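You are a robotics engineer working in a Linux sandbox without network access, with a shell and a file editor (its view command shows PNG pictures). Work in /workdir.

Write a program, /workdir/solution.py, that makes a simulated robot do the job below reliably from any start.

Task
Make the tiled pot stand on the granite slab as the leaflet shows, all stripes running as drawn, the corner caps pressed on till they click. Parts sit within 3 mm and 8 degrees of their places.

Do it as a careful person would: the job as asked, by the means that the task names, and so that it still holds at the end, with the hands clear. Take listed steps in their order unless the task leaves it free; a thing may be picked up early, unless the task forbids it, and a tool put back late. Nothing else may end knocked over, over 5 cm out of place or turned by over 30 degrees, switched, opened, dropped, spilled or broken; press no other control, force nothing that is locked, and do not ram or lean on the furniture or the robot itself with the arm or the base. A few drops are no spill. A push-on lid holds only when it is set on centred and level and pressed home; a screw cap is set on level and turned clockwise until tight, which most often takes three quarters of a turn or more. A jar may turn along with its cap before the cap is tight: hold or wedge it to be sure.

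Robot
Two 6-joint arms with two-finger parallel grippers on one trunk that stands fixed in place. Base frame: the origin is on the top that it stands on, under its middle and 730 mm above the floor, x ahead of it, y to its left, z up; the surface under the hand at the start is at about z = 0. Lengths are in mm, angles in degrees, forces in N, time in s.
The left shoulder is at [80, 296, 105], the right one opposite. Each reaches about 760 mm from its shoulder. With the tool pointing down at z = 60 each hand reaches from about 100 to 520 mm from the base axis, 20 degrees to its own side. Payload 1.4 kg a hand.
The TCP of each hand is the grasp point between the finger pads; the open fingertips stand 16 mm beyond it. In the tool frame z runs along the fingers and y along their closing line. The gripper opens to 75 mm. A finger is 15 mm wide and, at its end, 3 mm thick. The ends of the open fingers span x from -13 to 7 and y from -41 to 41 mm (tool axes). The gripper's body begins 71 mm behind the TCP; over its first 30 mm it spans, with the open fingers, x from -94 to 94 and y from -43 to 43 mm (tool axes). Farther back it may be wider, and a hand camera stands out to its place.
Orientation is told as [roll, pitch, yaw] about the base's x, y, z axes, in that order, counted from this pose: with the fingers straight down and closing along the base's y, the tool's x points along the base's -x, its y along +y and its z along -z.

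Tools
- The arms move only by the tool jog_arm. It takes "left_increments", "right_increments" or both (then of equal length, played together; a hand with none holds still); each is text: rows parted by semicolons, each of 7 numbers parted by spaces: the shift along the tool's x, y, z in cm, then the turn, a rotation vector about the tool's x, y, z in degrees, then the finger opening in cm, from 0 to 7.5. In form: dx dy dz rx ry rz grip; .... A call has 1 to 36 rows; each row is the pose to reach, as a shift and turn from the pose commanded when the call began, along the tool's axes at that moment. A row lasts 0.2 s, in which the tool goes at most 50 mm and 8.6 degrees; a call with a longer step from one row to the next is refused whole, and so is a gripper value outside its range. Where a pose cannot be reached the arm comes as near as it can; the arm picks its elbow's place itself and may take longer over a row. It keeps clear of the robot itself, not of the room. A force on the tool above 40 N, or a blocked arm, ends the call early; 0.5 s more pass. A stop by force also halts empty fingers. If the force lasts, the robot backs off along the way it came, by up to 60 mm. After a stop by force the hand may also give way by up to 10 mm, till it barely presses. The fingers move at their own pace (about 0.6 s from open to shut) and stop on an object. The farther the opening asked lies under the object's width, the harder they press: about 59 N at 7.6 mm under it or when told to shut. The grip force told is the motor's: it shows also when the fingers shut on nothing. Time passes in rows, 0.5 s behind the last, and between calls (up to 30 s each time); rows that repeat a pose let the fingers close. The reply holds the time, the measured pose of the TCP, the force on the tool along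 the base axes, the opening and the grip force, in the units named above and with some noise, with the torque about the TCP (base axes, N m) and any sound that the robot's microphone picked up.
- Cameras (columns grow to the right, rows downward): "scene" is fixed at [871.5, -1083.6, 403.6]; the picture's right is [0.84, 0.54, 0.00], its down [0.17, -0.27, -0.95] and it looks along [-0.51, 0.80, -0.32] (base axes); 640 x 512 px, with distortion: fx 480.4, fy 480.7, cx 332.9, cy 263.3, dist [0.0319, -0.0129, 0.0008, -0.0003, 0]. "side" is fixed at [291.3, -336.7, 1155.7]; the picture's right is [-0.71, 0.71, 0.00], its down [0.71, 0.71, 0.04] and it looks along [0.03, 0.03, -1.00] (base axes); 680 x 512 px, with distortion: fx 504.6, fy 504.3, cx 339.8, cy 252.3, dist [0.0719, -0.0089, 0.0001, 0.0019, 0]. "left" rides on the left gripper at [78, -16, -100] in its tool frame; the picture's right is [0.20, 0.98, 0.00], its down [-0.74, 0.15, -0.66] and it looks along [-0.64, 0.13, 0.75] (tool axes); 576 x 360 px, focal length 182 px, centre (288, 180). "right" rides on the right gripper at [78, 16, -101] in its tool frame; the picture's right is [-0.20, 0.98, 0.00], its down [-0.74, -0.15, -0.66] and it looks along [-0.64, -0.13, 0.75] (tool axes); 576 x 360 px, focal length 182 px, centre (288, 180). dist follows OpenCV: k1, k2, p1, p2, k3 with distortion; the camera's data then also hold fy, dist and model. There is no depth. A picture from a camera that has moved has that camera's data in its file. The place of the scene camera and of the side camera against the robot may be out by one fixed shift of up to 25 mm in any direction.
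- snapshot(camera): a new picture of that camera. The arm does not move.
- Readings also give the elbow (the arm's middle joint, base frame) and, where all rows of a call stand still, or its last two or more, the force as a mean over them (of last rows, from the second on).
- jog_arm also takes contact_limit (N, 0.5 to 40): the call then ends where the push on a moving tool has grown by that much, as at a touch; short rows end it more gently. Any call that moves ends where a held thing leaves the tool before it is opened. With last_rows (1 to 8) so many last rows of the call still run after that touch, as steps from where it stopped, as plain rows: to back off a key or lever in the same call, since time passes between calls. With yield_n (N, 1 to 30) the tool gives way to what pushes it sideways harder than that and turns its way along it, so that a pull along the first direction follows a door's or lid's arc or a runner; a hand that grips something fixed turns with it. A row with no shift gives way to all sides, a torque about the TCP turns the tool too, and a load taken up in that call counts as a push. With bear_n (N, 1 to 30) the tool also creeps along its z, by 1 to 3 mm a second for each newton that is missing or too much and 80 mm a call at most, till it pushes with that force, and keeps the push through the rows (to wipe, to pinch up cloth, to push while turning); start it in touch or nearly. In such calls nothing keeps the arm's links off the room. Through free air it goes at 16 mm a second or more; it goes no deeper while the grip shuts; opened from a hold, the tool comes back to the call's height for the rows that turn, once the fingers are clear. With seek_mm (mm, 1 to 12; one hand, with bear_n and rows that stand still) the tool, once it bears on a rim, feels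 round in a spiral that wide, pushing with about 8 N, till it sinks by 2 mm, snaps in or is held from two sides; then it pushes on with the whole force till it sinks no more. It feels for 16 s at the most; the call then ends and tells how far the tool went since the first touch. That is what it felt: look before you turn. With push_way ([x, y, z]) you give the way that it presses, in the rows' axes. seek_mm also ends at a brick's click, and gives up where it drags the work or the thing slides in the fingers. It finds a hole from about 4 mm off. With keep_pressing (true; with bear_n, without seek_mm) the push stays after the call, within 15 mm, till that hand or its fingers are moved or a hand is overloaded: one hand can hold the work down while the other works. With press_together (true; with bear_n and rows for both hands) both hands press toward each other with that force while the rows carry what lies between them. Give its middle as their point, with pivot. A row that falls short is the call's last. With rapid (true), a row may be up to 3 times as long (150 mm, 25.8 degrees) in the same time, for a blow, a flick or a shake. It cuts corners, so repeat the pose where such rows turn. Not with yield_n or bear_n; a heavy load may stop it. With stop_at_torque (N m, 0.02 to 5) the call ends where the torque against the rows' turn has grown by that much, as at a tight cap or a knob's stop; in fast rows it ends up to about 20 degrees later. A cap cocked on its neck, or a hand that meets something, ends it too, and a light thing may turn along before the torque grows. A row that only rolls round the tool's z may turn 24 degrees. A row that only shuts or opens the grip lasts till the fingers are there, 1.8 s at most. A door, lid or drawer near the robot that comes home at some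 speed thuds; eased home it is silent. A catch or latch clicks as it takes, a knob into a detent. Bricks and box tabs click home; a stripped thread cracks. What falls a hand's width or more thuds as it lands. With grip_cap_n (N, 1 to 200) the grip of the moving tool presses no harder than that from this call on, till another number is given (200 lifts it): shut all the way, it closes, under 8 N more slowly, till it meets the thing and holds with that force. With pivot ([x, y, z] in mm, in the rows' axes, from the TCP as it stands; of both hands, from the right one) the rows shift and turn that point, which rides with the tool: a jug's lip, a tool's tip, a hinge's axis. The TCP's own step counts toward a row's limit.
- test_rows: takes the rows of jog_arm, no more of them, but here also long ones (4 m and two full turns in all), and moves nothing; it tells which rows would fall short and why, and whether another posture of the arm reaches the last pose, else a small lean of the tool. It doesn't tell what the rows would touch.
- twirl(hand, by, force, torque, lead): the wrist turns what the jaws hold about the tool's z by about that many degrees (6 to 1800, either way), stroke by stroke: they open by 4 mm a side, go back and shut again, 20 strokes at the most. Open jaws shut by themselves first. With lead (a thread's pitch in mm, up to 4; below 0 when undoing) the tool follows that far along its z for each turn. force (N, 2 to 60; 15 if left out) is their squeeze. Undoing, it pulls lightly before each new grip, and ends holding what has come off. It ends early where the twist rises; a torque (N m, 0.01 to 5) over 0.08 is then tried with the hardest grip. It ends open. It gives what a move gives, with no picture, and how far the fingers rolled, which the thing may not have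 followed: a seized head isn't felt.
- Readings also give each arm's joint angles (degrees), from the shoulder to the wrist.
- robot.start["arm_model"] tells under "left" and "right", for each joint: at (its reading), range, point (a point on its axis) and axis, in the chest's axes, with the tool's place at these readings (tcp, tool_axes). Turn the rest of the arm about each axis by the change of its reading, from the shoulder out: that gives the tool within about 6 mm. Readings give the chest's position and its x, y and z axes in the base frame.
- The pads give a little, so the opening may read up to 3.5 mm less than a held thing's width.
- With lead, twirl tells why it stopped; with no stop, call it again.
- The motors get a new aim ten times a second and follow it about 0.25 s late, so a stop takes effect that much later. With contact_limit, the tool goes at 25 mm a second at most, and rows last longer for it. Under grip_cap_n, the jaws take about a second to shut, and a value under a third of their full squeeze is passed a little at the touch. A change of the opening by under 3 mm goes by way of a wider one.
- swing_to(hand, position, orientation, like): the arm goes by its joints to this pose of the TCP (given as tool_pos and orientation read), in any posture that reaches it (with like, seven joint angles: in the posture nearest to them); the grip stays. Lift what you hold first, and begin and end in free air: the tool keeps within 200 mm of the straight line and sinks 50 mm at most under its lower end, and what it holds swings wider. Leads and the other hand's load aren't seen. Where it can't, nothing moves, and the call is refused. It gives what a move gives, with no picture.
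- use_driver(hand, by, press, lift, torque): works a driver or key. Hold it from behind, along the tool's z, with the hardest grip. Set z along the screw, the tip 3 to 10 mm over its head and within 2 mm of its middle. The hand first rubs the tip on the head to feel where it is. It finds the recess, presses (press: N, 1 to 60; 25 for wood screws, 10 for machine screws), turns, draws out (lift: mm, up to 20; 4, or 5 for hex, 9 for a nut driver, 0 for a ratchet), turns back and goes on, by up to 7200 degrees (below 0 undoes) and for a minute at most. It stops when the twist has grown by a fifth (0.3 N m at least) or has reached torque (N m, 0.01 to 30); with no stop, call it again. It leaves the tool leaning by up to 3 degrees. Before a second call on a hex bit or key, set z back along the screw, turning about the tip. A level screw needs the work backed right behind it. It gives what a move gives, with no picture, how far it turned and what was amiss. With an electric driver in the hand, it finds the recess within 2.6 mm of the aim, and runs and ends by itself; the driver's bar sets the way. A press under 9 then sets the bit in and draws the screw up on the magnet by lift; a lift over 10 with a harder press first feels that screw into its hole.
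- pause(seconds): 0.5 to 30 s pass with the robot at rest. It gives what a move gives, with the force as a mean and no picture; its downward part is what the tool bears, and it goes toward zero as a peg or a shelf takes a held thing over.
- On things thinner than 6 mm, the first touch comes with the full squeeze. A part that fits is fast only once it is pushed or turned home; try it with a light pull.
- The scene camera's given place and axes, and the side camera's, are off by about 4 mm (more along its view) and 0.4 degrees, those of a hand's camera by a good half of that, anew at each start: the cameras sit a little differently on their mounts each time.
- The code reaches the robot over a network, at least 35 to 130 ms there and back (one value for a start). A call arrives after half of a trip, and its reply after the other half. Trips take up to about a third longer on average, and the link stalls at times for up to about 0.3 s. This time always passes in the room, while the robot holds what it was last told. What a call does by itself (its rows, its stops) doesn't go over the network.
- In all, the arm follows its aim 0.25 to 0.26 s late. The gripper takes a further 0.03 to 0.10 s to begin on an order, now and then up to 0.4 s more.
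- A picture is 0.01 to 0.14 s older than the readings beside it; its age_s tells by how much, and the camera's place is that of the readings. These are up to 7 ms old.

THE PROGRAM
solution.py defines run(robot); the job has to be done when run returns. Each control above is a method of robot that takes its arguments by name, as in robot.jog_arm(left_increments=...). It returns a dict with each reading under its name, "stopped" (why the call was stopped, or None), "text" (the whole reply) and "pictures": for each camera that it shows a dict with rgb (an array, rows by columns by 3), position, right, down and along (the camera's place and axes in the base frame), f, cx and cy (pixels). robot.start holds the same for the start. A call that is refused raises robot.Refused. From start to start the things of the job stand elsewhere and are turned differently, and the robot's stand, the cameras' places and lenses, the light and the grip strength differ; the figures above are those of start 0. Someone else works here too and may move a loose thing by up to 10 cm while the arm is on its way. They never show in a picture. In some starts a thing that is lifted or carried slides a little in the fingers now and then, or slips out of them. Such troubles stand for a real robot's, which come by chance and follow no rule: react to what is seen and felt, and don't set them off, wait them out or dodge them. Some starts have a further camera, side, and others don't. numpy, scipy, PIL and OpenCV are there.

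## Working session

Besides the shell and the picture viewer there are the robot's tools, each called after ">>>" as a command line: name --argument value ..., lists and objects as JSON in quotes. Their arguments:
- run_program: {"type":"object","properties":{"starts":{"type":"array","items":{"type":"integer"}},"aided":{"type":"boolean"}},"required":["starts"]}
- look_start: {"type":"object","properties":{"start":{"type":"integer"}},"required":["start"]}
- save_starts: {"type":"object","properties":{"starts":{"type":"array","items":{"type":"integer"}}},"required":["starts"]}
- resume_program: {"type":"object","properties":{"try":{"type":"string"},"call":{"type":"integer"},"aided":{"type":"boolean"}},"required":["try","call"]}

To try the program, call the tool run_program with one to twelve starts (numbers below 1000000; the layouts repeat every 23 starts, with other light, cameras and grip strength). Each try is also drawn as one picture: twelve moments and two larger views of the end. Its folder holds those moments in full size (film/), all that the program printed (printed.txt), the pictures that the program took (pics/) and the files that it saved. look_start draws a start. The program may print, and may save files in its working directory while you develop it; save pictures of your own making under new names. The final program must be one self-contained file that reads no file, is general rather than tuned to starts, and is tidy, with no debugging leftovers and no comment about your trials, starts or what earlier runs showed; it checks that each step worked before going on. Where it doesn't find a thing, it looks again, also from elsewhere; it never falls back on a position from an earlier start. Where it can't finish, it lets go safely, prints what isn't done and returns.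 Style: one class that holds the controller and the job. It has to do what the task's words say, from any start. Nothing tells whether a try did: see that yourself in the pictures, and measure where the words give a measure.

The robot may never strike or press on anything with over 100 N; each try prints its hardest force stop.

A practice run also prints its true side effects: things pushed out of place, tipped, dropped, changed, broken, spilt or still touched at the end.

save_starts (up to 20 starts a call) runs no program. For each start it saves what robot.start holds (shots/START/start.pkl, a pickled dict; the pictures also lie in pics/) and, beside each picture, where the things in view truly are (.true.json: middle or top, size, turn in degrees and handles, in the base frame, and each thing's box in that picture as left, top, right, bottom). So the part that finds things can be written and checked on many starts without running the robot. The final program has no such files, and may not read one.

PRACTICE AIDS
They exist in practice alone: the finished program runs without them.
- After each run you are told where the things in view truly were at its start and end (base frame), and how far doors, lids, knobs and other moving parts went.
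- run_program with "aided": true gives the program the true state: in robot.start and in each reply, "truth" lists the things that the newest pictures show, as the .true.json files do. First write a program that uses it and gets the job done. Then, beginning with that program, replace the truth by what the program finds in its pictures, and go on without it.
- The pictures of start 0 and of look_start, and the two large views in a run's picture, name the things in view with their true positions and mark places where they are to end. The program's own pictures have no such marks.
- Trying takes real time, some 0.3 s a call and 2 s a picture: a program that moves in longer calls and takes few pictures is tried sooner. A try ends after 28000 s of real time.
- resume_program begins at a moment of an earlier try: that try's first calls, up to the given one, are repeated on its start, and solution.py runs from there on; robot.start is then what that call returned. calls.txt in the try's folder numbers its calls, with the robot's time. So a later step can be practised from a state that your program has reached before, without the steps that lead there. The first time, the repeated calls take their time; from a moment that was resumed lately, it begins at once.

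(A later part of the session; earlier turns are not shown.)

>>> run_program --starts '[207,212,217,226,216,223,227,222,229,221,210,214]'

```text
start 207: the program ran to its end; ended at 959 s after 465 calls; force stops 0; side effects: none; picture: runs/024_start207/film.png
truly, at the start (base frame, mm): granite slab middle [354.0, -350.0, 12.0], turned -101.0 degrees; brown centre tile middle [222.0, -155.0, 6.0], turned 66.0 degrees; grey striped tile middle [328.0, 144.0, 6.0], turned -51.0 degrees; grey striped tile middle [168.0, -54.0, 6.0], turned 28.0 degrees; grey striped tile middle [53.0, -115.0, 6.0], turned -52.0 degrees; grey striped tile middle [128.0, -209.0, 6.0], turned -47.0 degrees; cream striped tile middle [410.0, -74.0, 6.0], turned -94.0 degrees; cream striped tile middle [225.0, 132.0, 6.0], turned 179.0 degrees; cream striped tile middle [349.0, 23.0, 6.0], turned 69.0 degrees; cream striped tile middle [247.0, -13.0, 6.0], turned -60.0 degrees; walnut edge strip middle [583.0, -421.0, 6.0], turned 21.0 degrees; walnut edge strip middle [588.0, -256.0, 6.0], turned -107.0 degrees; walnut edge strip middle [464.0, -598.0, 6.0], turned 145.0 degrees; walnut edge strip middle [781.0, -356.0, 6.0], turned -84.0 degrees; brass corner cap middle [573.0, -140.0, 6.0], turned -124.0 degrees; brass corner cap middle [473.0, -176.0, 6.0], turned -168.0 degrees
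truly, at the end (base frame, mm): granite slab middle [354.0, -350.0, 12.0], turned -101.0 degrees; brown centre tile middle [354.0, -349.0, 22.0], turned -102.0 degrees; grey striped tile middle [364.0, -299.0, 22.0], turned -12.0 degrees; grey striped tile middle [303.0, -339.0, 22.0], turned -102.0 degrees; grey striped tile middle [344.0, -400.0, 22.0], turned 169.0 degrees; grey striped tile middle [405.0, -360.0, 22.0], turned 79.0 degrees; cream striped tile middle [313.0, -289.0, 22.0], turned -101.0 degrees; cream striped tile middle [395.0, -411.0, 22.0], turned 79.0 degrees; cream striped tile middle [416.0, -309.0, 22.0], turned -11.0 degrees; cream striped tile middle [293.0, -391.0, 22.0], turned 169.0 degrees; walnut edge strip middle [336.0, -437.0, 22.0], turned -11.0 degrees; walnut edge strip middle [442.0, -367.0, 22.0], turned -102.0 degrees; walnut edge strip middle [266.0, -332.0, 22.0], turned -102.0 degrees; walnut edge strip middle [372.0, -262.0, 22.0], turned 168.0 degrees; brass corner cap middle [424.0, -455.0, 23.0], turned 174.0 degrees; brass corner cap middle [249.0, -419.0, 23.0], turned -120.0 degrees

start 212: the program ran to its end; ended at 1053 s after 505 calls; force stops 0; side effects: none; picture: runs/024_start212/film.png
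truly, at the start (base frame, mm): granite slab middle [400.0, -145.0, 12.0], turned -45.0 degrees; brown centre tile middle [-4.0, -127.0, 6.0], turned -20.0 degrees; grey striped tile middle [223.0, 225.0, 6.0], turned -157.0 degrees; grey striped tile middle [84.0, -95.0, 6.0], turned -143.0 degrees; grey striped tile middle [155.0, -17.0, 6.0], turned 138.0 degrees; grey striped tile middle [174.0, -117.0, 6.0], turned -89.0 degrees; cream striped tile middle [324.0, 150.0, 6.0], turned -88.0 degrees; cream striped tile middle [231.0, -287.0, 6.0], turned 48.0 degrees; cream striped tile middle [576.0, -108.0, 6.0], turned -58.0 degrees; cream striped tile middle [285.0, 34.0, 6.0], turned -30.0 degrees; walnut edge strip middle [487.0, -427.0, 6.0], turned -146.0 degrees; walnut edge strip middle [580.0, -253.0, 6.0], turned 70.0 degrees; walnut edge strip middle [599.0, -580.0, 6.0], turned -88.0 degrees; walnut edge strip middle [798.0, -321.0, 6.0], turned 178.0 degrees; brass corner cap middle [493.0, -322.0, 6.0], turned 97.0 degrees; brass corner cap middle [268.0, -233.0, 6.0], turned 116.0 degrees
truly, at the end (base frame, mm): granite slab middle [400.0, -145.0, 12.0], turned -45.0 degrees; brown centre tile middle [399.0, -145.0, 22.0], turned -135.0 degrees; grey striped tile middle [437.0, -108.0, 22.0], turned 135.0 degrees; grey striped tile middle [436.0, -181.0, 22.0], turned 45.0 degrees; grey striped tile middle [363.0, -109.0, 22.0], turned 45.0 degrees; grey striped tile middle [363.0, -182.0, 22.0], turned -44.0 degrees; cream striped tile middle [473.0, -145.0, 22.0], turned 135.0 degrees; cream striped tile middle [326.0, -145.0, 22.0], turned -45.0 degrees; cream striped tile middle [399.0, -71.0, 22.0], turned -135.0 degrees; cream striped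 tile middle [400.0, -218.0, 22.0], turned -135.0 degrees; walnut edge strip middle [337.0, -209.0, 22.0], turned 135.0 degrees; walnut edge strip middle [336.0, -82.0, 22.0], turned 45.0 degrees; walnut edge strip middle [463.0, -81.0, 22.0], turned -45.0 degrees; walnut edge strip middle [464.0, -208.0, 22.0], turned -135.0 degrees; brass corner cap middle [399.0, -19.0, 23.0], turned 137.0 degrees; brass corner cap middle [273.0, -145.0, 23.0], turned 51.0 degrees

start 217: the program ran to its end; ended at 999 s after 483 calls; force stops 0; side effects: none; picture: runs/024_start217/film.png
truly, at the start (base frame, mm): granite slab middle [336.0, 58.0, 12.0], turned -91.0 degrees; brown centre tile middle [395.0, 511.0, 6.0], turned 118.0 degrees; grey striped tile middle [129.0, 94.0, 6.0], turned -37.0 degrees; grey striped tile middle [136.0, 232.0, 6.0], turned -178.0 degrees; grey striped tile middle [534.0, 288.0, 6.0], turned -30.0 degrees; grey striped tile middle [256.0, 239.0, 6.0], turned 160.0 degrees; cream striped tile middle [351.0, 297.0, 6.0], turned -62.0 degrees; cream striped tile middle [184.0, 422.0, 6.0], turned 73.0 degrees; cream striped tile middle [449.0, 297.0, 6.0], turned -153.0 degrees; cream striped tile middle [176.0, 315.0, 6.0], turned -178.0 degrees; walnut edge strip middle [39.0, -181.0, 6.0], turned 7.0 degrees; walnut edge strip middle [198.0, -364.0, 6.0], turned -14.0 degrees; walnut edge strip middle [338.0, -283.0, 6.0], turned -113.0 degrees; walnut edge strip middle [379.0, -132.0, 6.0], turned 164.0 degrees; brass corner cap middle [104.0, -117.0, 6.0], turned -10.0 degrees; brass corner cap middle [249.0, -276.0, 6.0], turned -81.0 degrees
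truly, at the end (base frame, mm): granite slab middle [336.0, 58.0, 12.0], turned -91.0 degrees; brown centre tile middle [335.0, 58.0, 22.0], turned 90.0 degrees; grey striped tile middle [335.0, 6.0, 22.0], turned -1.0 degrees; grey striped tile middle [388.0, 58.0, 22.0], turned -90.0 degrees; grey striped tile middle [336.0, 111.0, 22.0], turned 180.0 degrees; grey striped tile middle [283.0, 59.0, 22.0], turned 90.0 degrees; cream striped tile middle [283.0, 7.0, 22.0], turned 179.0 degrees; cream striped tile middle [284.0, 111.0, 22.0], turned -90.0 degrees; cream striped tile middle [388.0, 110.0, 22.0], turned 179.0 degrees; cream striped tile middle [387.0, 6.0, 22.0], turned 90.0 degrees; walnut edge strip middle [426.0, 57.0, 22.0], turned -91.0 degrees; walnut edge strip middle [336.0, 148.0, 22.0], turned 180.0 degrees; walnut edge strip middle [335.0, -32.0, 22.0], turned 179.0 degrees; walnut edge strip middle [246.0, 59.0, 22.0], turned -91.0 degrees; brass corner cap middle [245.0, -31.0, 23.0], turned 92.0 degrees; brass corner cap middle [247.0, 149.0, 22.0], turned 103.0 degrees

start 226: the program ran to its end; ended at 1026 s after 464 calls; force stops 0; side effects: none; picture: runs/024_start226/film.png
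truly, at the start (base frame, mm): granite slab middle [310.0, 205.0, 12.0], turned -102.0 degrees; brown centre tile middle [423.0, 393.0, 6.0], turned -165.0 degrees; grey striped tile middle [144.0, 386.0, 6.0], turned 169.0 degrees; grey striped tile middle [269.0, 711.0, 6.0], turned 161.0 degrees; grey striped tile middle [123.0, 557.0, 6.0], turned 152.0 degrees; grey striped tile middle [507.0, 642.0, 6.0], turned -72.0 degrees; cream striped tile middle [317.0, 535.0, 6.0], turned -123.0 degrees; cream striped tile middle [466.0, 474.0, 6.0], turned 144.0 degrees; cream striped tile middle [233.0, 461.0, 6.0], turned -12.0 degrees; cream striped tile middle [477.0, 313.0, 6.0], turned 80.0 degrees; walnut edge strip middle [114.0, 91.0, 6.0], turned 85.0 degrees; walnut edge strip middle [400.0, 54.0, 6.0], turned -2.0 degrees; walnut edge strip middle [314.0, -149.0, 6.0], turned -90.0 degrees; walnut edge strip middle [518.0, -84.0, 6.0], turned 7.0 degrees; brass corner cap middle [264.0, -79.0, 6.0], turned -88.0 degrees; brass corner cap middle [460.0, 231.0, 6.0], turned 104.0 degrees
truly, at the end (base frame, mm): granite slab middle [310.0, 205.0, 12.0], turned -102.0 degrees; brown centre tile middle [310.0, 205.0, 22.0], turned -102.0 degrees; grey striped tile middle [259.0, 215.0, 22.0], turned -102.0 degrees; grey striped tile middle [300.0, 154.0, 22.0], turned -12.0 degrees; grey striped tile middle [321.0, 255.0, 22.0], turned 168.0 degrees; grey striped tile middle [361.0, 194.0, 22.0], turned -102.0 degrees; cream striped tile middle [249.0, 164.0, 22.0], turned 168.0 degrees; cream striped tile middle [372.0, 245.0, 22.0], turned 168.0 degrees; cream striped tile middle [270.0, 266.0, 22.0], turned -102.0 degrees; cream striped tile middle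 [351.0, 143.0, 22.0], turned 78.0 degrees; walnut edge strip middle [398.0, 186.0, 22.0], turned 78.0 degrees; walnut edge strip middle [222.0, 223.0, 22.0], turned -102.0 degrees; walnut edge strip middle [291.0, 117.0, 22.0], turned -12.0 degrees; walnut edge strip middle [329.0, 292.0, 22.0], turned 168.0 degrees; brass corner cap middle [416.0, 274.0, 23.0], turned 160.0 degrees; brass corner cap middle [204.0, 136.0, 23.0], turned -24.0 degrees

start 216: the program ran to its end; ended at 859 s after 427 calls; force stops 0; side effects: none; picture: runs/024_start216/film.png
truly, at the start (base frame, mm): granite slab middle [325.0, -41.0, 12.0], turned -91.0 degrees; brown centre tile middle [105.0, 20.0, 6.0], turned -61.0 degrees; grey striped tile middle [328.0, -216.0, 6.0], turned -159.0 degrees; grey striped tile middle [280.0, 282.0, 6.0], turned 14.0 degrees; grey striped tile middle [325.0, 394.0, 6.0], turned -49.0 degrees; grey striped tile middle [246.0, 128.0, 6.0], turned 67.0 degrees; cream striped tile middle [140.0, 192.0, 6.0], turned -160.0 degrees; cream striped tile middle [430.0, 239.0, 6.0], turned -122.0 degrees; cream striped tile middle [489.0, -20.0, 6.0], turned -170.0 degrees; cream striped tile middle [392.0, 139.0, 6.0], turned 24.0 degrees; walnut edge strip middle [119.0, -141.0, 6.0], turned 130.0 degrees; walnut edge strip middle [223.0, -367.0, 6.0], turned 49.0 degrees; walnut edge strip middle [459.0, -283.0, 6.0], turned -112.0 degrees; walnut edge strip middle [444.0, -453.0, 6.0], turned -15.0 degrees; brass corner cap middle [244.0, -263.0, 6.0], turned -132.0 degrees; brass corner cap middle [131.0, -295.0, 6.0], turned 98.0 degrees
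truly, at the end (base frame, mm): granite slab middle [325.0, -41.0, 12.0], turned -91.0 degrees; brown centre tile middle [325.0, -41.0, 22.0], turned -1.0 degrees; grey striped tile middle [324.0, -93.0, 22.0], turned 179.0 degrees; grey striped tile middle [327.0, 10.0, 22.0], turned -1.0 degrees; grey striped tile middle [377.0, -42.0, 22.0], turned -91.0 degrees; grey striped tile middle [273.0, -40.0, 22.0], turned 89.0 degrees; cream striped tile middle [275.0, 12.0, 22.0], turned 89.0 degrees; cream striped tile middle [376.0, -94.0, 22.0], turned 89.0 degrees; cream striped tile middle [272.0, -92.0, 22.0], turned 179.0 degrees; cream striped tile middle [378.0, 10.0, 22.0], turned -1.0 degrees; walnut edge strip middle [235.0, -40.0, 22.0], turned 89.0 degrees; walnut edge strip middle [323.0, -131.0, 22.0], turned -1.0 degrees; walnut edge strip middle [326.0, 48.0, 22.0], turned 179.0 degrees; walnut edge strip middle [415.0, -43.0, 22.0], turned 89.0 degrees; brass corner cap middle [234.0, -128.0, 23.0], turned -170.0 degrees; brass corner cap middle [417.0, 47.0, 22.0], turned -76.0 degrees

start 223: the program ran to its end; ended at 923 s after 456 calls; force stops 0; side effects: none; picture: runs/024_start223/film.png
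truly, at the start (base frame, mm): granite slab middle [410.0, -226.0, 12.0], turned -45.0 degrees; brown centre tile middle [172.0, -227.0, 6.0], turned 151.0 degrees; grey striped tile middle [171.0, 42.0, 6.0], turned -42.0 degrees; grey striped tile middle [135.0, -115.0, 6.0], turned 70.0 degrees; grey striped tile middle [34.0, -167.0, 6.0], turned -61.0 degrees; grey striped tile middle [249.0, -26.0, 6.0], turned 59.0 degrees; cream striped tile middle [339.0, 96.0, 6.0], turned -34.0 degrees; cream striped tile middle [258.0, 148.0, 6.0], turned -17.0 degrees; cream striped tile middle [247.0, -139.0, 6.0], turned 60.0 degrees; cream striped tile middle [200.0, -341.0, 6.0], turned -46.0 degrees; walnut edge strip middle [514.0, -397.0, 6.0], turned 60.0 degrees; walnut edge strip middle [746.0, -386.0, 6.0], turned -144.0 degrees; walnut edge strip middle [594.0, -532.0, 6.0], turned -31.0 degrees; walnut edge strip middle [512.0, -305.0, 6.0], turned -137.0 degrees; brass corner cap middle [487.0, -585.0, 6.0], turned 36.0 degrees; brass corner cap middle [334.0, -355.0, 6.0], turned -160.0 degrees
truly, at the end (base frame, mm): granite slab middle [410.0, -226.0, 12.0], turned -45.0 degrees; brown centre tile middle [410.0, -227.0, 22.0], turned 135.0 degrees; grey striped tile middle [447.0, -264.0, 22.0], turned -135.0 degrees; grey striped tile middle [373.0, -264.0, 22.0], turned -45.0 degrees; grey striped tile middle [447.0, -190.0, 22.0], turned -45.0 degrees; grey striped tile middle [373.0, -190.0, 22.0], turned -135.0 degrees; cream striped tile middle [484.0, -226.0, 22.0], turned -45.0 degrees; cream striped tile middle [410.0, -153.0, 22.0], turned -135.0 degrees; cream striped tile middle [410.0, -300.0, 22.0], turned 45.0 degrees; cream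 striped tile middle [337.0, -226.0, 22.0], turned -45.0 degrees; walnut edge strip middle [346.0, -290.0, 22.0], turned 135.0 degrees; walnut edge strip middle [473.0, -163.0, 22.0], turned 135.0 degrees; walnut edge strip middle [473.0, -290.0, 22.0], turned 45.0 degrees; walnut edge strip middle [346.0, -163.0, 22.0], turned -135.0 degrees; brass corner cap middle [537.0, -226.0, 23.0], turned 91.0 degrees; brass corner cap middle [284.0, -226.0, 22.0], turned 175.0 degrees

start 227: the program ran to its end; ended at 798 s after 404 calls; force stops 0; side effects: none; picture: runs/024_start227/film.png
truly, at the start (base frame, mm): granite slab middle [330.0, 150.0, 12.0], turned -90.0 degrees; brown centre tile middle [331.0, 587.0, 6.0], turned 93.0 degrees; grey striped tile middle [231.0, 314.0, 6.0], turned -119.0 degrees; grey striped tile middle [438.0, 391.0, 6.0], turned 98.0 degrees; grey striped tile middle [133.0, 509.0, 6.0], turned 108.0 degrees; grey striped tile middle [441.0, 306.0, 6.0], turned -129.0 degrees; cream striped tile middle [281.0, 512.0, 6.0], turned -96.0 degrees; cream striped tile middle [311.0, 325.0, 6.0], turned -86.0 degrees; cream striped tile middle [121.0, 187.0, 6.0], turned 110.0 degrees; cream striped tile middle [468.0, 501.0, 6.0], turned -101.0 degrees; walnut edge strip middle [370.0, -25.0, 6.0], turned 3.0 degrees; walnut edge strip middle [492.0, 42.0, 6.0], turned 103.0 degrees; walnut edge strip middle [419.0, -270.0, 6.0], turned -155.0 degrees; walnut edge strip middle [417.0, -135.0, 6.0], turned -3.0 degrees; brass corner cap middle [110.0, 19.0, 6.0], turned 120.0 degrees; brass corner cap middle [240.0, -185.0, 6.0], turned -42.0 degrees
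truly, at the end (base frame, mm): granite slab middle [330.0, 150.0, 12.0], turned -90.0 degrees; brown centre tile middle [330.0, 150.0, 22.0], turned 90.0 degrees; grey striped tile middle [278.0, 150.0, 22.0], turned -90.0 degrees; grey striped tile middle [330.0, 98.0, 22.0], turned 0.0 degrees; grey striped tile middle [330.0, 202.0, 22.0], turned 0.0 degrees; grey striped tile middle [382.0, 150.0, 22.0], turned -90.0 degrees; cream striped tile middle [278.0, 98.0, 22.0], turned -180.0 degrees; cream striped tile middle [278.0, 202.0, 22.0], turned -90.0 degrees; cream striped tile middle [382.0, 98.0, 22.0], turned 90.0 degrees; cream striped tile middle [382.0, 202.0, 22.0], turned -180.0 degrees; walnut edge strip middle [240.0, 149.0, 22.0], turned -90.0 degrees; walnut edge strip middle [330.0, 239.0, 22.0], turned 180.0 degrees; walnut edge strip middle [330.0, 60.0, 22.0], turned -180.0 degrees; walnut edge strip middle [419.0, 150.0, 22.0], turned 90.0 degrees; brass corner cap middle [419.0, 60.0, 22.0], turned -109.0 degrees; brass corner cap middle [241.0, 60.0, 23.0], turned -106.0 degrees

start 222: the program ran to its end; ended at 798 s after 405 calls; force stops 0; side effects: none; picture: runs/024_start222/film.png
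truly, at the start (base frame, mm): granite slab middle [343.0, -11.0, 12.0], turned 177.0 degrees; brown centre tile middle [157.0, 52.0, 6.0], turned -102.0 degrees; grey striped tile middle [294.0, 186.0, 6.0], turned 23.0 degrees; grey striped tile middle [324.0, 435.0, 6.0], turned -88.0 degrees; grey striped tile middle [505.0, 326.0, 6.0], turned 16.0 degrees; grey striped tile middle [158.0, 425.0, 6.0], turned -34.0 degrees; cream striped tile middle [285.0, 263.0, 6.0], turned 165.0 degrees; cream striped tile middle [27.0, 121.0, 6.0], turned 144.0 degrees; cream striped tile middle [418.0, 201.0, 6.0], turned 109.0 degrees; cream striped tile middle [176.0, 262.0, 6.0], turned 105.0 degrees; walnut edge strip middle [292.0, -144.0, 6.0], turned 2.0 degrees; walnut edge strip middle [369.0, -216.0, 6.0], turned 1.0 degrees; walnut edge strip middle [461.0, -335.0, 6.0], turned -175.0 degrees; walnut edge strip middle [225.0, -369.0, 6.0], turned 123.0 degrees; brass corner cap middle [145.0, -75.0, 6.0], turned -94.0 degrees; brass corner cap middle [178.0, -141.0, 6.0], turned 165.0 degrees
truly, at the end (base frame, mm): granite slab middle [343.0, -11.0, 12.0], turned 177.0 degrees; brown centre tile middle [343.0, -11.0, 22.0], turned 177.0 degrees; grey striped tile middle [346.0, 41.0, 22.0], turned -3.0 degrees; grey striped tile middle [291.0, -9.0, 22.0], turned -93.0 degrees; grey striped tile middle [395.0, -13.0, 22.0], turned 87.0 degrees; grey striped tile middle [341.0, -63.0, 22.0], turned -3.0 degrees; cream striped tile middle [294.0, 43.0, 22.0], turned 87.0 degrees; cream striped tile middle [393.0, -66.0, 22.0], turned -93.0 degrees; cream striped tile middle [289.0, -61.0, 22.0], turned -2.0 degrees; cream striped tile middle [397.0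, 39.0, 22.0], turned -2.0 degrees; walnut edge strip middle [347.0, 79.0, 22.0], turned -3.0 degrees; walnut edge strip middle [253.0, -8.0, 22.0], turned 87.0 degrees; walnut edge strip middle [433.0, -15.0, 22.0], turned -92.0 degrees; walnut edge strip middle [338.0, -101.0, 22.0], turned 177.0 degrees; brass corner cap middle [429.0, -105.0, 23.0], turned -8.0 degrees; brass corner cap middle [249.0, -96.0, 23.0], turned 121.0 degrees

start 229: the program ran to its end; ended at 801 s after 401 calls; force stops 0; side effects: none; picture: runs/024_start229/film.png
truly, at the start (base frame, mm): granite slab middle [323.0, -141.0, 12.0], turned -86.0 degrees; brown centre tile middle [317.0, 245.0, 6.0], turned -79.0 degrees; grey striped tile middle [240.0, 126.0, 6.0], turned -38.0 degrees; grey striped tile middle [488.0, 193.0, 6.0], turned 102.0 degrees; grey striped tile middle [162.0, 232.0, 6.0], turned 84.0 degrees; grey striped tile middle [405.0, 68.0, 6.0], turned -54.0 degrees; cream striped tile middle [182.0, 34.0, 6.0], turned 54.0 degrees; cream striped tile middle [265.0, 31.0, 6.0], turned 13.0 degrees; cream striped tile middle [157.0, -65.0, 6.0], turned -133.0 degrees; cream striped tile middle [106.0, -149.0, 6.0], turned 106.0 degrees; walnut edge strip middle [324.0, -307.0, 6.0], turned -169.0 degrees; walnut edge strip middle [149.0, -574.0, 6.0], turned -150.0 degrees; walnut edge strip middle [464.0, -252.0, 6.0], turned 84.0 degrees; walnut edge strip middle [426.0, -489.0, 6.0], turned 171.0 degrees; brass corner cap middle [460.0, -123.0, 6.0], turned -4.0 degrees; brass corner cap middle [175.0, -260.0, 6.0], turned 88.0 degrees
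truly, at the end (base frame, mm): granite slab middle [323.0, -141.0, 12.0], turned -86.0 degrees; brown centre tile middle [323.0, -140.0, 22.0], turned -176.0 degrees; grey striped tile middle [320.0, -89.0, 22.0], turned 3.0 degrees; grey striped tile middle [375.0, -138.0, 22.0], turned 94.0 degrees; grey striped tile middle [272.0, -144.0, 22.0], turned -87.0 degrees; grey striped tile middle [326.0, -193.0, 22.0], turned 4.0 degrees; cream striped tile middle [268.0, -92.0, 22.0], turned -87.0 degrees; cream striped tile middle [372.0, -86.0, 22.0], turned 3.0 degrees; cream striped tile middle [274.0, -196.0, 22.0], turned -176.0 degrees; cream striped tile middle [378.0, -189.0, 22.0], turned 94.0 degrees; walnut edge strip middle [317.0, -51.0, 22.0], turned -177.0 degrees; walnut edge strip middle [413.0, -135.0, 22.0], turned 94.0 degrees; walnut edge strip middle [329.0, -230.0, 22.0], turned 3.0 degrees; walnut edge strip middle [233.0, -147.0, 22.0], turned -86.0 degrees; brass corner cap middle [228.0, -57.0, 23.0], turned 44.0 degrees; brass corner cap middle [240.0, -236.0, 23.0], turned 131.0 degrees

start 221: the program ran to its end; ended at 873 s after 427 calls; force stops 0; side effects: none; picture: runs/024_start221/film.png
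truly, at the start (base frame, mm): granite slab middle [330.0, 150.0, 12.0], turned -90.0 degrees; brown centre tile middle [359.0, 359.0, 6.0], turned -60.0 degrees; grey striped tile middle [187.0, 433.0, 6.0], turned -121.0 degrees; grey striped tile middle [442.0, 307.0, 6.0], turned -138.0 degrees; grey striped tile middle [350.0, 456.0, 6.0], turned 54.0 degrees; grey striped tile middle [333.0, 547.0, 6.0], turned 174.0 degrees; cream striped tile middle [169.0, 524.0, 6.0], turned 77.0 degrees; cream striped tile middle [188.0, 332.0, 6.0], turned -66.0 degrees; cream striped tile middle [456.0, 477.0, 6.0], turned 43.0 degrees; cream striped tile middle [485.0, 154.0, 6.0], turned 113.0 degrees; walnut edge strip middle [138.0, 78.0, 6.0], turned 59.0 degrees; walnut edge strip middle [297.0, -267.0, 6.0], turned 22.0 degrees; walnut edge strip middle [523.0, -120.0, 6.0], turned -5.0 degrees; walnut edge strip middle [261.0, -169.0, 6.0], turned -28.0 degrees; brass corner cap middle [112.0, 178.0, 6.0], turned -28.0 degrees; brass corner cap middle [356.0, -68.0, 6.0], turned -134.0 degrees
truly, at the end (base frame, mm): granite slab middle [330.0, 150.0, 12.0], turned -90.0 degrees; brown centre tile middle [330.0, 150.0, 22.0], turned -90.0 degrees; grey striped tile middle [278.0, 150.0, 22.0], turned -90.0 degrees; grey striped tile middle [330.0, 98.0, 22.0], turned -180.0 degrees; grey striped tile middle [330.0, 202.0, 22.0], turned 0.0 degrees; grey striped tile middle [382.0, 150.0, 22.0], turned 90.0 degrees; cream striped tile middle [278.0, 202.0, 22.0], turned 90.0 degrees; cream striped tile middle [382.0, 202.0, 22.0], turned 0.0 degrees; cream striped tile middle [278.0, 98.0, 22.0], turned 0.0 degrees; cream striped tile middle [382.0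, 99.0, 22.0], turned 90.0 degrees; walnut edge strip middle [240.0, 150.0, 22.0], turned 90.0 degrees; walnut edge strip middle [330.0, 61.0, 22.0], turned 0.0 degrees; walnut edge strip middle [420.0, 150.0, 22.0], turned 90.0 degrees; walnut edge strip middle [330.0, 239.0, 22.0], turned 0.0 degrees; brass corner cap middle [419.0, 239.0, 23.0], turned -73.0 degrees; brass corner cap middle [241.0, 239.0, 23.0], turned 18.0 degrees

start 210: the program ran to its end; ended at 1347 s after 654 calls; force stops 0; side effects: none; picture: runs/024_start210/film.png
truly, at the start (base frame, mm): granite slab middle [465.0, -181.0, 12.0], turned -132.0 degrees; brown centre tile middle [379.0, 165.0, 6.0], turned 15.0 degrees; grey striped tile middle [274.0, 58.0, 6.0], turned 35.0 degrees; grey striped tile middle [269.0, -72.0, 6.0], turned 37.0 degrees; grey striped tile middle [157.0, -12.0, 6.0], turned 25.0 degrees; grey striped tile middle [298.0, 268.0, 6.0], turned -23.0 degrees; cream striped tile middle [355.0, -46.0, 6.0], turned -87.0 degrees; cream striped tile middle [185.0, 249.0, 6.0], turned 39.0 degrees; cream striped tile middle [119.0, -194.0, 6.0], turned 68.0 degrees; cream striped tile middle [300.0, -249.0, 6.0], turned -118.0 degrees; walnut edge strip middle [408.0, -394.0, 6.0], turned -73.0 degrees; walnut edge strip middle [542.0, -327.0, 6.0], turned 33.0 degrees; walnut edge strip middle [640.0, -324.0, 6.0], turned 41.0 degrees; walnut edge strip middle [700.0, -357.0, 6.0], turned -153.0 degrees; brass corner cap middle [551.0, -409.0, 6.0], turned 22.0 degrees; brass corner cap middle [741.0, -416.0, 6.0], turned -165.0 degrees
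truly, at the end (base frame, mm): granite slab middle [466.0, -181.0, 12.0], turned -132.0 degrees; brown centre tile middle [466.0, -181.0, 22.0], turned 48.0 degrees; grey striped tile middle [504.0, -216.0, 22.0], turned -132.0 degrees; grey striped tile middle [431.0, -220.0, 22.0], turned -42.0 degrees; grey striped tile middle [427.0, -147.0, 22.0], turned -132.0 degrees; grey striped tile middle [500.0, -142.0, 22.0], turned -42.0 degrees; cream striped tile middle [469.0, -254.0, 22.0], turned -132.0 degrees; cream striped tile middle [462.0, -108.0, 22.0], turned -132.0 degrees; cream striped tile middle [539.0, -177.0, 22.0], turned 138.0 degrees; cream striped tile middle [392.0, -185.0, 22.0], turned 138.0 degrees; walnut edge strip middle [406.0, -248.0, 22.0], turned -42.0 degrees; walnut edge strip middle [399.0, -121.0, 22.0], turned 48.0 degrees; walnut edge strip middle [533.0, -241.0, 22.0], turned 48.0 degrees; walnut edge strip middle [525.0, -115.0, 22.0], turned -42.0 degrees; brass corner cap middle [472.0, -308.0, 23.0], turned 50.0 degrees; brass corner cap middle [592.0, -174.0, 22.0], turned -176.0 degrees

start 214: the program ran to its end; ended at 874 s after 445 calls; force stops 0; side effects: none; picture: runs/024_start214/film.png
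truly, at the start (base frame, mm): granite slab middle [310.0, -39.0, 12.0], turned -95.0 degrees; brown centre tile middle [209.0, 347.0, 6.0], turned -43.0 degrees; grey striped tile middle [366.0, 242.0, 6.0], turned -39.0 degrees; grey striped tile middle [410.0, 121.0, 6.0], turned 66.0 degrees; grey striped tile middle [516.0, 239.0, 6.0], turned 123.0 degrees; grey striped tile middle [257.0, 176.0, 6.0], turned -28.0 degrees; cream striped tile middle [137.0, 89.0, 6.0], turned -9.0 degrees; cream striped tile middle [535.0, 373.0, 6.0], turned 142.0 degrees; cream striped tile middle [236.0, 262.0, 6.0], turned 142.0 degrees; cream striped tile middle [474.0, 18.0, 6.0], turned -22.0 degrees; walnut edge strip middle [41.0, -149.0, 6.0], turned 55.0 degrees; walnut edge strip middle [253.0, -265.0, 6.0], turned 178.0 degrees; walnut edge strip middle [417.0, -415.0, 6.0], turned -100.0 degrees; walnut edge strip middle [148.0, -352.0, 6.0], turned -89.0 degrees; brass corner cap middle [209.0, -211.0, 6.0], turned 178.0 degrees; brass corner cap middle [437.0, -179.0, 6.0], turned -18.0 degrees
truly, at the end (base frame, mm): granite slab middle [263.0, -74.0, 12.0], turned -95.0 degrees; brown centre tile middle [262.0, -74.0, 22.0], turned -5.0 degrees; grey striped tile middle [211.0, -69.0, 22.0], turned -95.0 degrees; grey striped tile middle [314.0, -78.0, 22.0], turned 85.0 degrees; grey striped tile middle [258.0, -126.0, 22.0], turned -4.0 degrees; grey striped tile middle [267.0, -23.0, 22.0], turned -5.0 degrees; cream striped tile middle [319.0, -27.0, 22.0], turned -5.0 degrees; cream striped tile middle [310.0, -131.0, 22.0], turned 85.0 degrees; cream striped tile middle [215.0, -18.0, 22.0], turned 85.0 degrees; cream striped tile middle [207.0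, -122.0, 22.0], turned -5.0 degrees; walnut edge strip middle [271.0, 15.0, 22.0], turned 175.0 degrees; walnut edge strip middle [255.0, -164.0, 22.0], turned 175.0 degrees; walnut edge strip middle [173.0, -67.0, 22.0], turned -95.0 degrees; walnut edge strip middle [352.0, -82.0, 22.0], turned 85.0 degrees; brass corner cap middle [344.0, -171.0, 22.0], turned 26.0 degrees; brass corner cap middle [181.0, 22.0, 23.0], turned 26.0 degrees
```

```bash
cd /workdir/runs; ls 024_start214; for d in 024_*; do echo "== $d: $(cat $d/printed.txt | head -3 | tr '\n' ' ') | $(grep -c LOST $d/debug.txt) lost | $(grep heard $d/debug.txt | tail -1) | susp $(grep -c SUSPECT $d/debug.txt) | backoff $(grep -c 'back off' $d/debug.txt) noroute $(grep -c 'no route' $d/debug.txt) short $(grep -c 'follow short' $d/debug.txt) refused $(grep -c refused $d/debug.txt) | $(tail -1 $d/debug.txt)"; done; grep -h "LOST\|thud\|pop" 024_*/debug.txt; grep "slab sought\|slab moved" 024_start214/debug.txt | head
```

```text
calls.txt
debug.txt
film
film.png
log.pk
pics
printed.txt
solution.py
state_101.pk
state_105.pk
state_113.pk
state_114.pk
state_121.pk
state_129.pk
state_130.pk
state_138.pk
state_146.pk
state_147.pk
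state_155.pk
state_163.pk
state_164.pk
state_172.pk
state_180.pk
state_185.pk
state_186.pk
state_192.pk
state_200.pk
state_201.pk
state_208.pk
state_216.pk
state_217.pk
state_226.pk
state_238.pk
state_239.pk
state_245.pk
state_253.pk
state_254.pk
state_262.pk
state_270.pk
state_271.pk
state_279.pk
state_292.pk
state_293.pk
state_304.pk
state_317.pk
state_318.pk
state_324.pk
state_327.pk
state_334.pk
state_342.pk
state_343.pk
state_349.pk
state_361.pk
state_362.pk
state_374.pk
state_386.pk
state_387.pk
state_392.pk
state_407.pk
state_421.pk
state_436.pk
state_59.pk
state_67.pk
state_85.pk
state_94.pk
state_95.pk
state_end.pk
== 024_start207:  | 0 lost | [158] heard snap 4 | susp 0 | backoff 0 noroute 0 short 0 refused 0 | [465] cpu 122.80 rss 570
== 024_start210:  | 0 lost | [309] heard snap 4 | susp 0 | backoff 0 noroute 0 short 0 refused 0 | [654] cpu 120.39 rss 439
== 024_start212:  | 0 lost | [161] heard snap 4 | susp 0 | backoff 0 noroute 0 short 0 refused 0 | [505] cpu 131.36 rss 518
== 024_start214:  | 1 lost | [145] heard snap 4 | susp 0 | backoff 0 noroute 0 short 0 refused 0 | [445] cpu 112.25 rss 541
== 024_start216:  | 1 lost | [163] heard snap 4 | susp 0 | backoff 0 noroute 0 short 2 refused 0 | [427] cpu 133.89 rss 476
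== 024_start217:  | 1 lost | [163] heard snap 4 | susp 0 | backoff 0 noroute 6 short 2 refused 0 | [483] cpu 227.64 rss 438
== 024_start221:  | 0 lost | [155] heard snap 4 | susp 0 | backoff 0 noroute 0 short 1 refused 0 | [427] cpu 133.47 rss 558
== 024_start222:  | 0 lost | [128] heard snap 4 | susp 0 | backoff 0 noroute 0 short 0 refused 0 | [405] cpu 117.95 rss 441
== 024_start223:  | 0 lost | [152] heard snap 4 | susp 0 | backoff 1 noroute 4 short 2 refused 0 | [456] cpu 152.97 rss 495
== 024_start226:  | 1 lost | [136] heard snap 4 | susp 0 | backoff 0 noroute 0 short 2 refused 0 | [464] cpu 176.06 rss 594
== 024_start227:  | 1 lost | [128] heard snap 4 | susp 0 | backoff 0 noroute 0 short 1 refused 0 | [404] cpu 110.10 rss 551
== 024_start229:  | 1 lost | [134] heard snap 4 | susp 0 | backoff 0 noroute 0 short 0 refused 0 | [401] cpu 109.12 rss 580
[324] LOST cream 39.80 [235.  260.8  72.9]
[373] LOST cream 39.60 [432.2 219.4  75.9]
[250] LOST strip 9.80 [ 308.3 -163.4  102.4]
[431] LOST cream 40.10 [367.1 240.9  75. ]
[266] LOST grey 40.10 [133.1 509.6  71. ]
[342] LOST cream 40.10 [ 101.1 -137.6   74.3]
[48] slab moved 400.50
[69] slab sought None
[71] slab sought None
[73] slab sought None
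[75] slab sought None
[77] slab sought None
[79] slab sought None
[81] slab sought None
[83] slab sought None
[85] slab sought None
```

View /workdir/runs/024_start214/film.png

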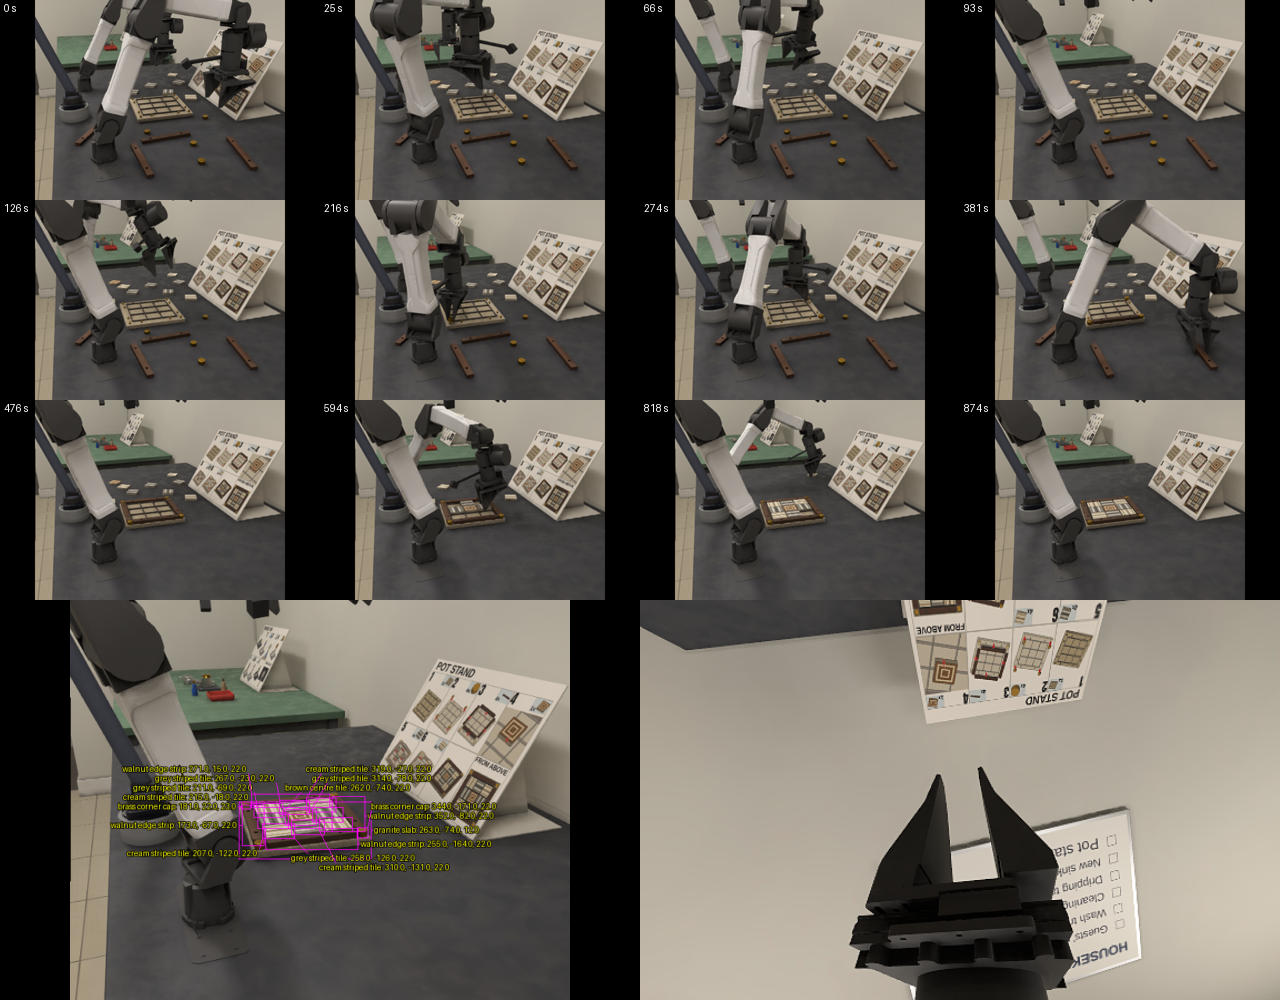

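```bash
cd /workdir/dev; cat v.sh; sed -n 1,200p ../runs/024_start214/debug.txt | cut -c1-170 | awk -F'[][]' '$2>=40 && $2<=100'
```

```text
#!/bin/bash
# v.sh dir from to [pattern to drop]
awk -F'[][]' -v a=$2 -v b=$3 '$2>=a && $2<=b' /workdir/runs/$1/debug.txt | grep -Ev "^\[[0-9]+\] (models|${4:-zzz})" | sed -E 's/\[\([0-9]+, .*//; s/ +/ /g; s/\[ /[/g; s/ \]/]/g' | awk '{k=$1 $2 $3; if(k!=p || $2!="no")print; p=k}' | cut -c1-170
[41] models 2 11 40.42
[45] models 3 11 43.48
[48] models 4 11 443.98
[48] slab moved 400.50
[48] models 4 11 46.78
[51] models 5 11 49.13
[53] models 6 11 56.99
[55] models 7 11 61.00
[57] models 8 11 69.05
[59] models 9 11 76.17
[59] leaflet 530.00 -20.00 0.00 0.65 0.25
[59] choose cap right [ 211.95 -207.91] tilt 0.00 3.39
[63] part cap [-2.14  1.57 -1.59 -0.1   0.11  0.  ] z -1.04 0.80 0.94
[64] descend [ 0.14 -0.56 -0.08 -0.04  0.12 -0.15] [0.25 0.65 0.6  0.55 0.55 0.38] [0.1 0.7 1.1]
[65] part cap [ 0.15 -0.33 -0.32  0.12 -0.06 -0.  ] z -1.35 0.96 1.00
[65] pick miss [-1.29 -0.55 -1.37] [0.1 0.7 1.1]
[66] closed 17.60
[69] held [ 0.91  0.32  0.71 -0.01 -0.58 -0.  ] 0.90 [  9.51   0.82  -2.29   0.08 -24.61  -0.02] 0.89 1.00
[69] slab [ 7.36 -3.29 -4.92 -0.4   0.56  0.04] 103 0.81 [(29, 0.24), (13, 0.85), (38, 1.0), (47, 1.0)]
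[69] slab sought None
[69] MISS cap 6 [-3.77 14.32 35.06 -0.   -0.73 -0.86] [-0.3 -0.5 -0.8]
[70] descend [-0.01  0.15 -0.04  0.04 -0.    0.08] [0.33 0.34 0.56 0.53 0.61 0.3 ] [0.8 0.2 0.7]
[71] held [ 1.15  0.4   0.41 -0.   -0.25 -0.01] 0.82 [-1.16  0.14  0.84 -0.07  7.28 -0.  ] 0.90 1.00
[71] slab [-0.97 -1.36 -0.56 -0.51  0.45 -0.21] 109 0.80 [(34, 0.24), (18, 0.94), (38, 1.0), (47, 0.98)]
[71] slab sought None
[71] MISS cap 2 [ 0.07  1.44 13.16  0.27 -0.62  0.33] [0.8 0.2 0.7]
[72] descend [-0.13  0.8   1.89  2.74 -0.22 -0.03] [0.32 0.43 0.53 0.55 0.61 0.34] [ 1.8  2.4 18.3]
[73] held [ 0.37 -0.15  0.66 -0.03  0.8   0.  ] 0.55 [-1.18  0.09  0.86 -0.06  7.29 -0.  ] 0.86 1.00
[73] slab [ 0.62 -0.22 -0.84 -0.09  0.07 -0.07] 107 0.79 [(33, 0.21), (18, 0.94), (38, 1.0), (47, 0.96)]
[73] slab sought None
[73] MISS cap 2 [-1.14  0.45 11.3   1.07  0.21  0.18] [ 1.8  2.4 18.3]
[74] descend [0.03 0.01 0.11 0.21 0.01 0.29] [0.32 0.43 0.53 0.55 0.61 0.34] [ 0.  -0.2  0.6]
[75] held [ 1.02  0.29  0.51  0.01 -0.26 -0.01] 0.81 [-1.32  0.08  1.01 -0.06  7.36 -0.  ] 0.86 1.00
[75] slab [ 0.04 -0.32  0.3  -0.09  0.03 -0.02] 109 0.78 [(34, 0.21), (18, 0.94), (38, 1.0), (49, 0.96)]
[75] slab sought None
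[75] MISS cap 2 [-0.41  1.49 12.55 -0.96 -0.27  0.33] [ 0.  -0.2  0.6]
[76] descend [-0.07  0.87  1.96  3.   -0.01 -0.08] [0.34 0.43 0.59 0.67 0.62 0.5 ] [ 1.5  1.  17. ]
[77] held [ 1.03  0.31  0.51  0.   -0.19 -0.01] 0.75 [-1.26  0.08  0.95 -0.06  7.4  -0.  ] 0.81 1.00
[77] slab [ 0.19  0.51 -0.28  0.04  0.   -0.01] 108 0.79 [(33, 0.21), (18, 0.94), (38, 1.0), (47, 0.98)]
[77] slab sought None
[77] MISS cap 2 [-0.44  0.62 11.55  0.21  0.08  0.02] [ 1.5  1.  17. ]
[78] descend [-0.03  0.23 -0.11 -0.07 -0.12 -0.13] [0.34 0.43 0.59 0.67 0.62 0.5 ] [0.2 0.1 2. ]
[79] held [ 1.1   0.26  0.46 -0.01 -0.25 -0.  ] 0.80 [-1.07  0.2   0.56 -0.05  7.81 -0.  ] 0.86 1.00
[79] slab [-0.88 -0.49  0.2  -0.01 -0.02 -0.01] 108 0.79 [(33, 0.21), (18, 0.94), (38, 1.0), (48, 0.96)]
[79] slab sought None
[79] MISS cap 2 [-0.1   0.51 11.87 -0.25  0.08 -0.02] [0.2 0.1 2. ]
[80] descend [-0.09  0.77  2.08  3.02 -0.03  0.02] [0.32 0.55 0.53 0.63 0.55 0.43] [ 1.9  1.6 17.9]
[81] held [ 0.65  0.07  0.66 -0.02  0.39 -0.  ] 0.60 [-1.16  0.18  0.67 -0.05  7.91 -0.  ] 0.81 1.00
[81] slab [ 0.65  0.18 -0.29  0.08  0.03  0.03] 108 0.80 [(33, 0.24), (18, 0.94), (38, 1.0), (46, 0.98)]
[81] slab sought None
[81] MISS cap 2 [-0.95  0.32 11.19  0.75  0.16  0.14] [ 1.9  1.6 17.9]
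[82] descend [ 0.08 -0.13  0.13  0.16  0.14 -0.14] [0.32 0.55 0.53 0.63 0.55 0.43] [0.3 0.2 0.2]
[83] held [ 1.11  0.42  0.43  0.01 -0.15 -0.01] 0.86 [-1.35  0.16  0.97 -0.05  7.75 -0.  ] 0.81 1.00
[83] slab [-0.27 -0.22  0.3  -0.06  0.08 -0.  ] 109 0.80 [(33, 0.21), (18, 0.94), (38, 1.0), (48, 0.98)]
[83] slab sought None
[83] MISS cap 2 [ 0.17  1.1  11.91 -0.4  -0.28 -0.15] [0.3 0.2 0.2]
[84] descend [-0.05  1.1   1.73  2.81  0.01 -0.25] [0.37 0.48 0.6  0.72 0.63 0.35] [ 1.7  2.5 18.8]
[85] held [ 1.07  0.4   0.4   0.03 -0.06 -0.01] 0.82 [-1.2   0.27  0.63 -0.02  8.12 -0.  ] 0.85 1.00
[85] slab [-0.06 -0.5  -0.47  0.02 -0.05 -0.07] 108 0.79 [(33, 0.21), (19, 0.89), (38, 1.0), (47, 0.98)]
[85] slab sought None
[85] MISS cap 2 [ 0.    1.28 11.5   0.1   0.04 -0.08] [ 1.7  2.5 18.8]
[88] held [ 0.11  0.09  0.99  0.01  0.82 -0.  ] 0.95 [  9.55   0.66  -2.38   0.14 -24.9   -0.03] 0.86 1.00
[88] slab [-2.67  7.2  -1.36  0.21  0.66  0.79] 88 0.53 [(60, 0.03), (39, 1.0), (38, 0.55), (30, 0.87)]
[88] slab sought (array([-5.7 ,  8.35, -1.17,  0.04, -0.49,  0.11]), np.int64(148), np.float64(0.8757396449704142), [(64, 1.0), (42, 0.79), (38, 1.0), (25, 0.52)])
[88] MISS cap 6 [-8.99  0.04 32.59  1.78  0.24 -0.28] [-1.3 -0.6 -0.7]
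[89] descend [-0.11 -0.08  0.25  0.12 -0.17 -0.11] [0.37 0.48 0.6  0.72 0.63 0.35] [ 0.1 -0.6  0.7]
[90] held [ 0.3   0.16  0.83 -0.01  0.95 -0.  ] 0.95 [-0.78  0.22  1.64  0.11  3.54 -0.  ] 1.00 1.00
[90] slab [ 0.33 -1.17  0.96 -0.    0.19  0.29] 134 0.97 [(38, 0.97), (25, 1.0), (38, 1.0), (37, 0.92)]
[90] MISS cap 2 [ 1.76  0.5  11.61  0.13  0.13 -0.29] [ 0.1 -0.6  0.7]
[91] heard snap 1
[91] descend [-0.27  0.2  -0.47 -0.63 -0.05  0.06] [0.31 0.44 0.74 0.78 0.54 0.29] [-0.2  1.4  4. ]
[92] held [ 0.53 -0.01  0.51 -0.03  0.3   0.  ] 0.90 [-1.42  0.78 -3.29 -0.04 20.26 -0.02] 0.89 1.00
[92] slab [ 0.29 -0.37  0.19 -0.06 -0.   -0.1 ] 118 0.97 [(34, 0.94), (20, 0.95), (38, 1.0), (30, 0.97)]
[92] MISS cap 2 [ 0.01 -0.71 -0.85 -0.59  0.11  0.41] [-0.2  1.4  4. ]
[93] opened 25.80 [ 0.46 -0.16  0.04]
[95] slab [-0.47  0.61  0.06  0.13 -0.18 -0.  ] 174 0.98 [(59, 1.0), (46, 1.0), (38, 1.0), (35, 0.89)]
[95] JUDGE cap [ 0.03 -0.09 -0.44  0.1  -0.15  0.  ] 0.94 1.00 True
[95] choose cap right [ 321.36 -323.43] tilt 0.00 2.97
[97] part cap [-3.46  0.06 -0.87 -0.01  0.07  0.  ] z -1.43 0.84 0.94
[98] descend [ 0.03  0.21 -0.28 -0.09  0.01 -0.09] [0.31 0.44 0.74 0.78 0.54 0.29] [ 0.  -0.4  0.4]
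[99] part cap [ 0.63  1.28  0.32  0.1  -0.01  0.  ] z -1.11 0.92 1.00
[99] pick miss [-1.69 -1.8  -0.69] [ 0.  -0.4  0.4]
[100] closed 17.70
```

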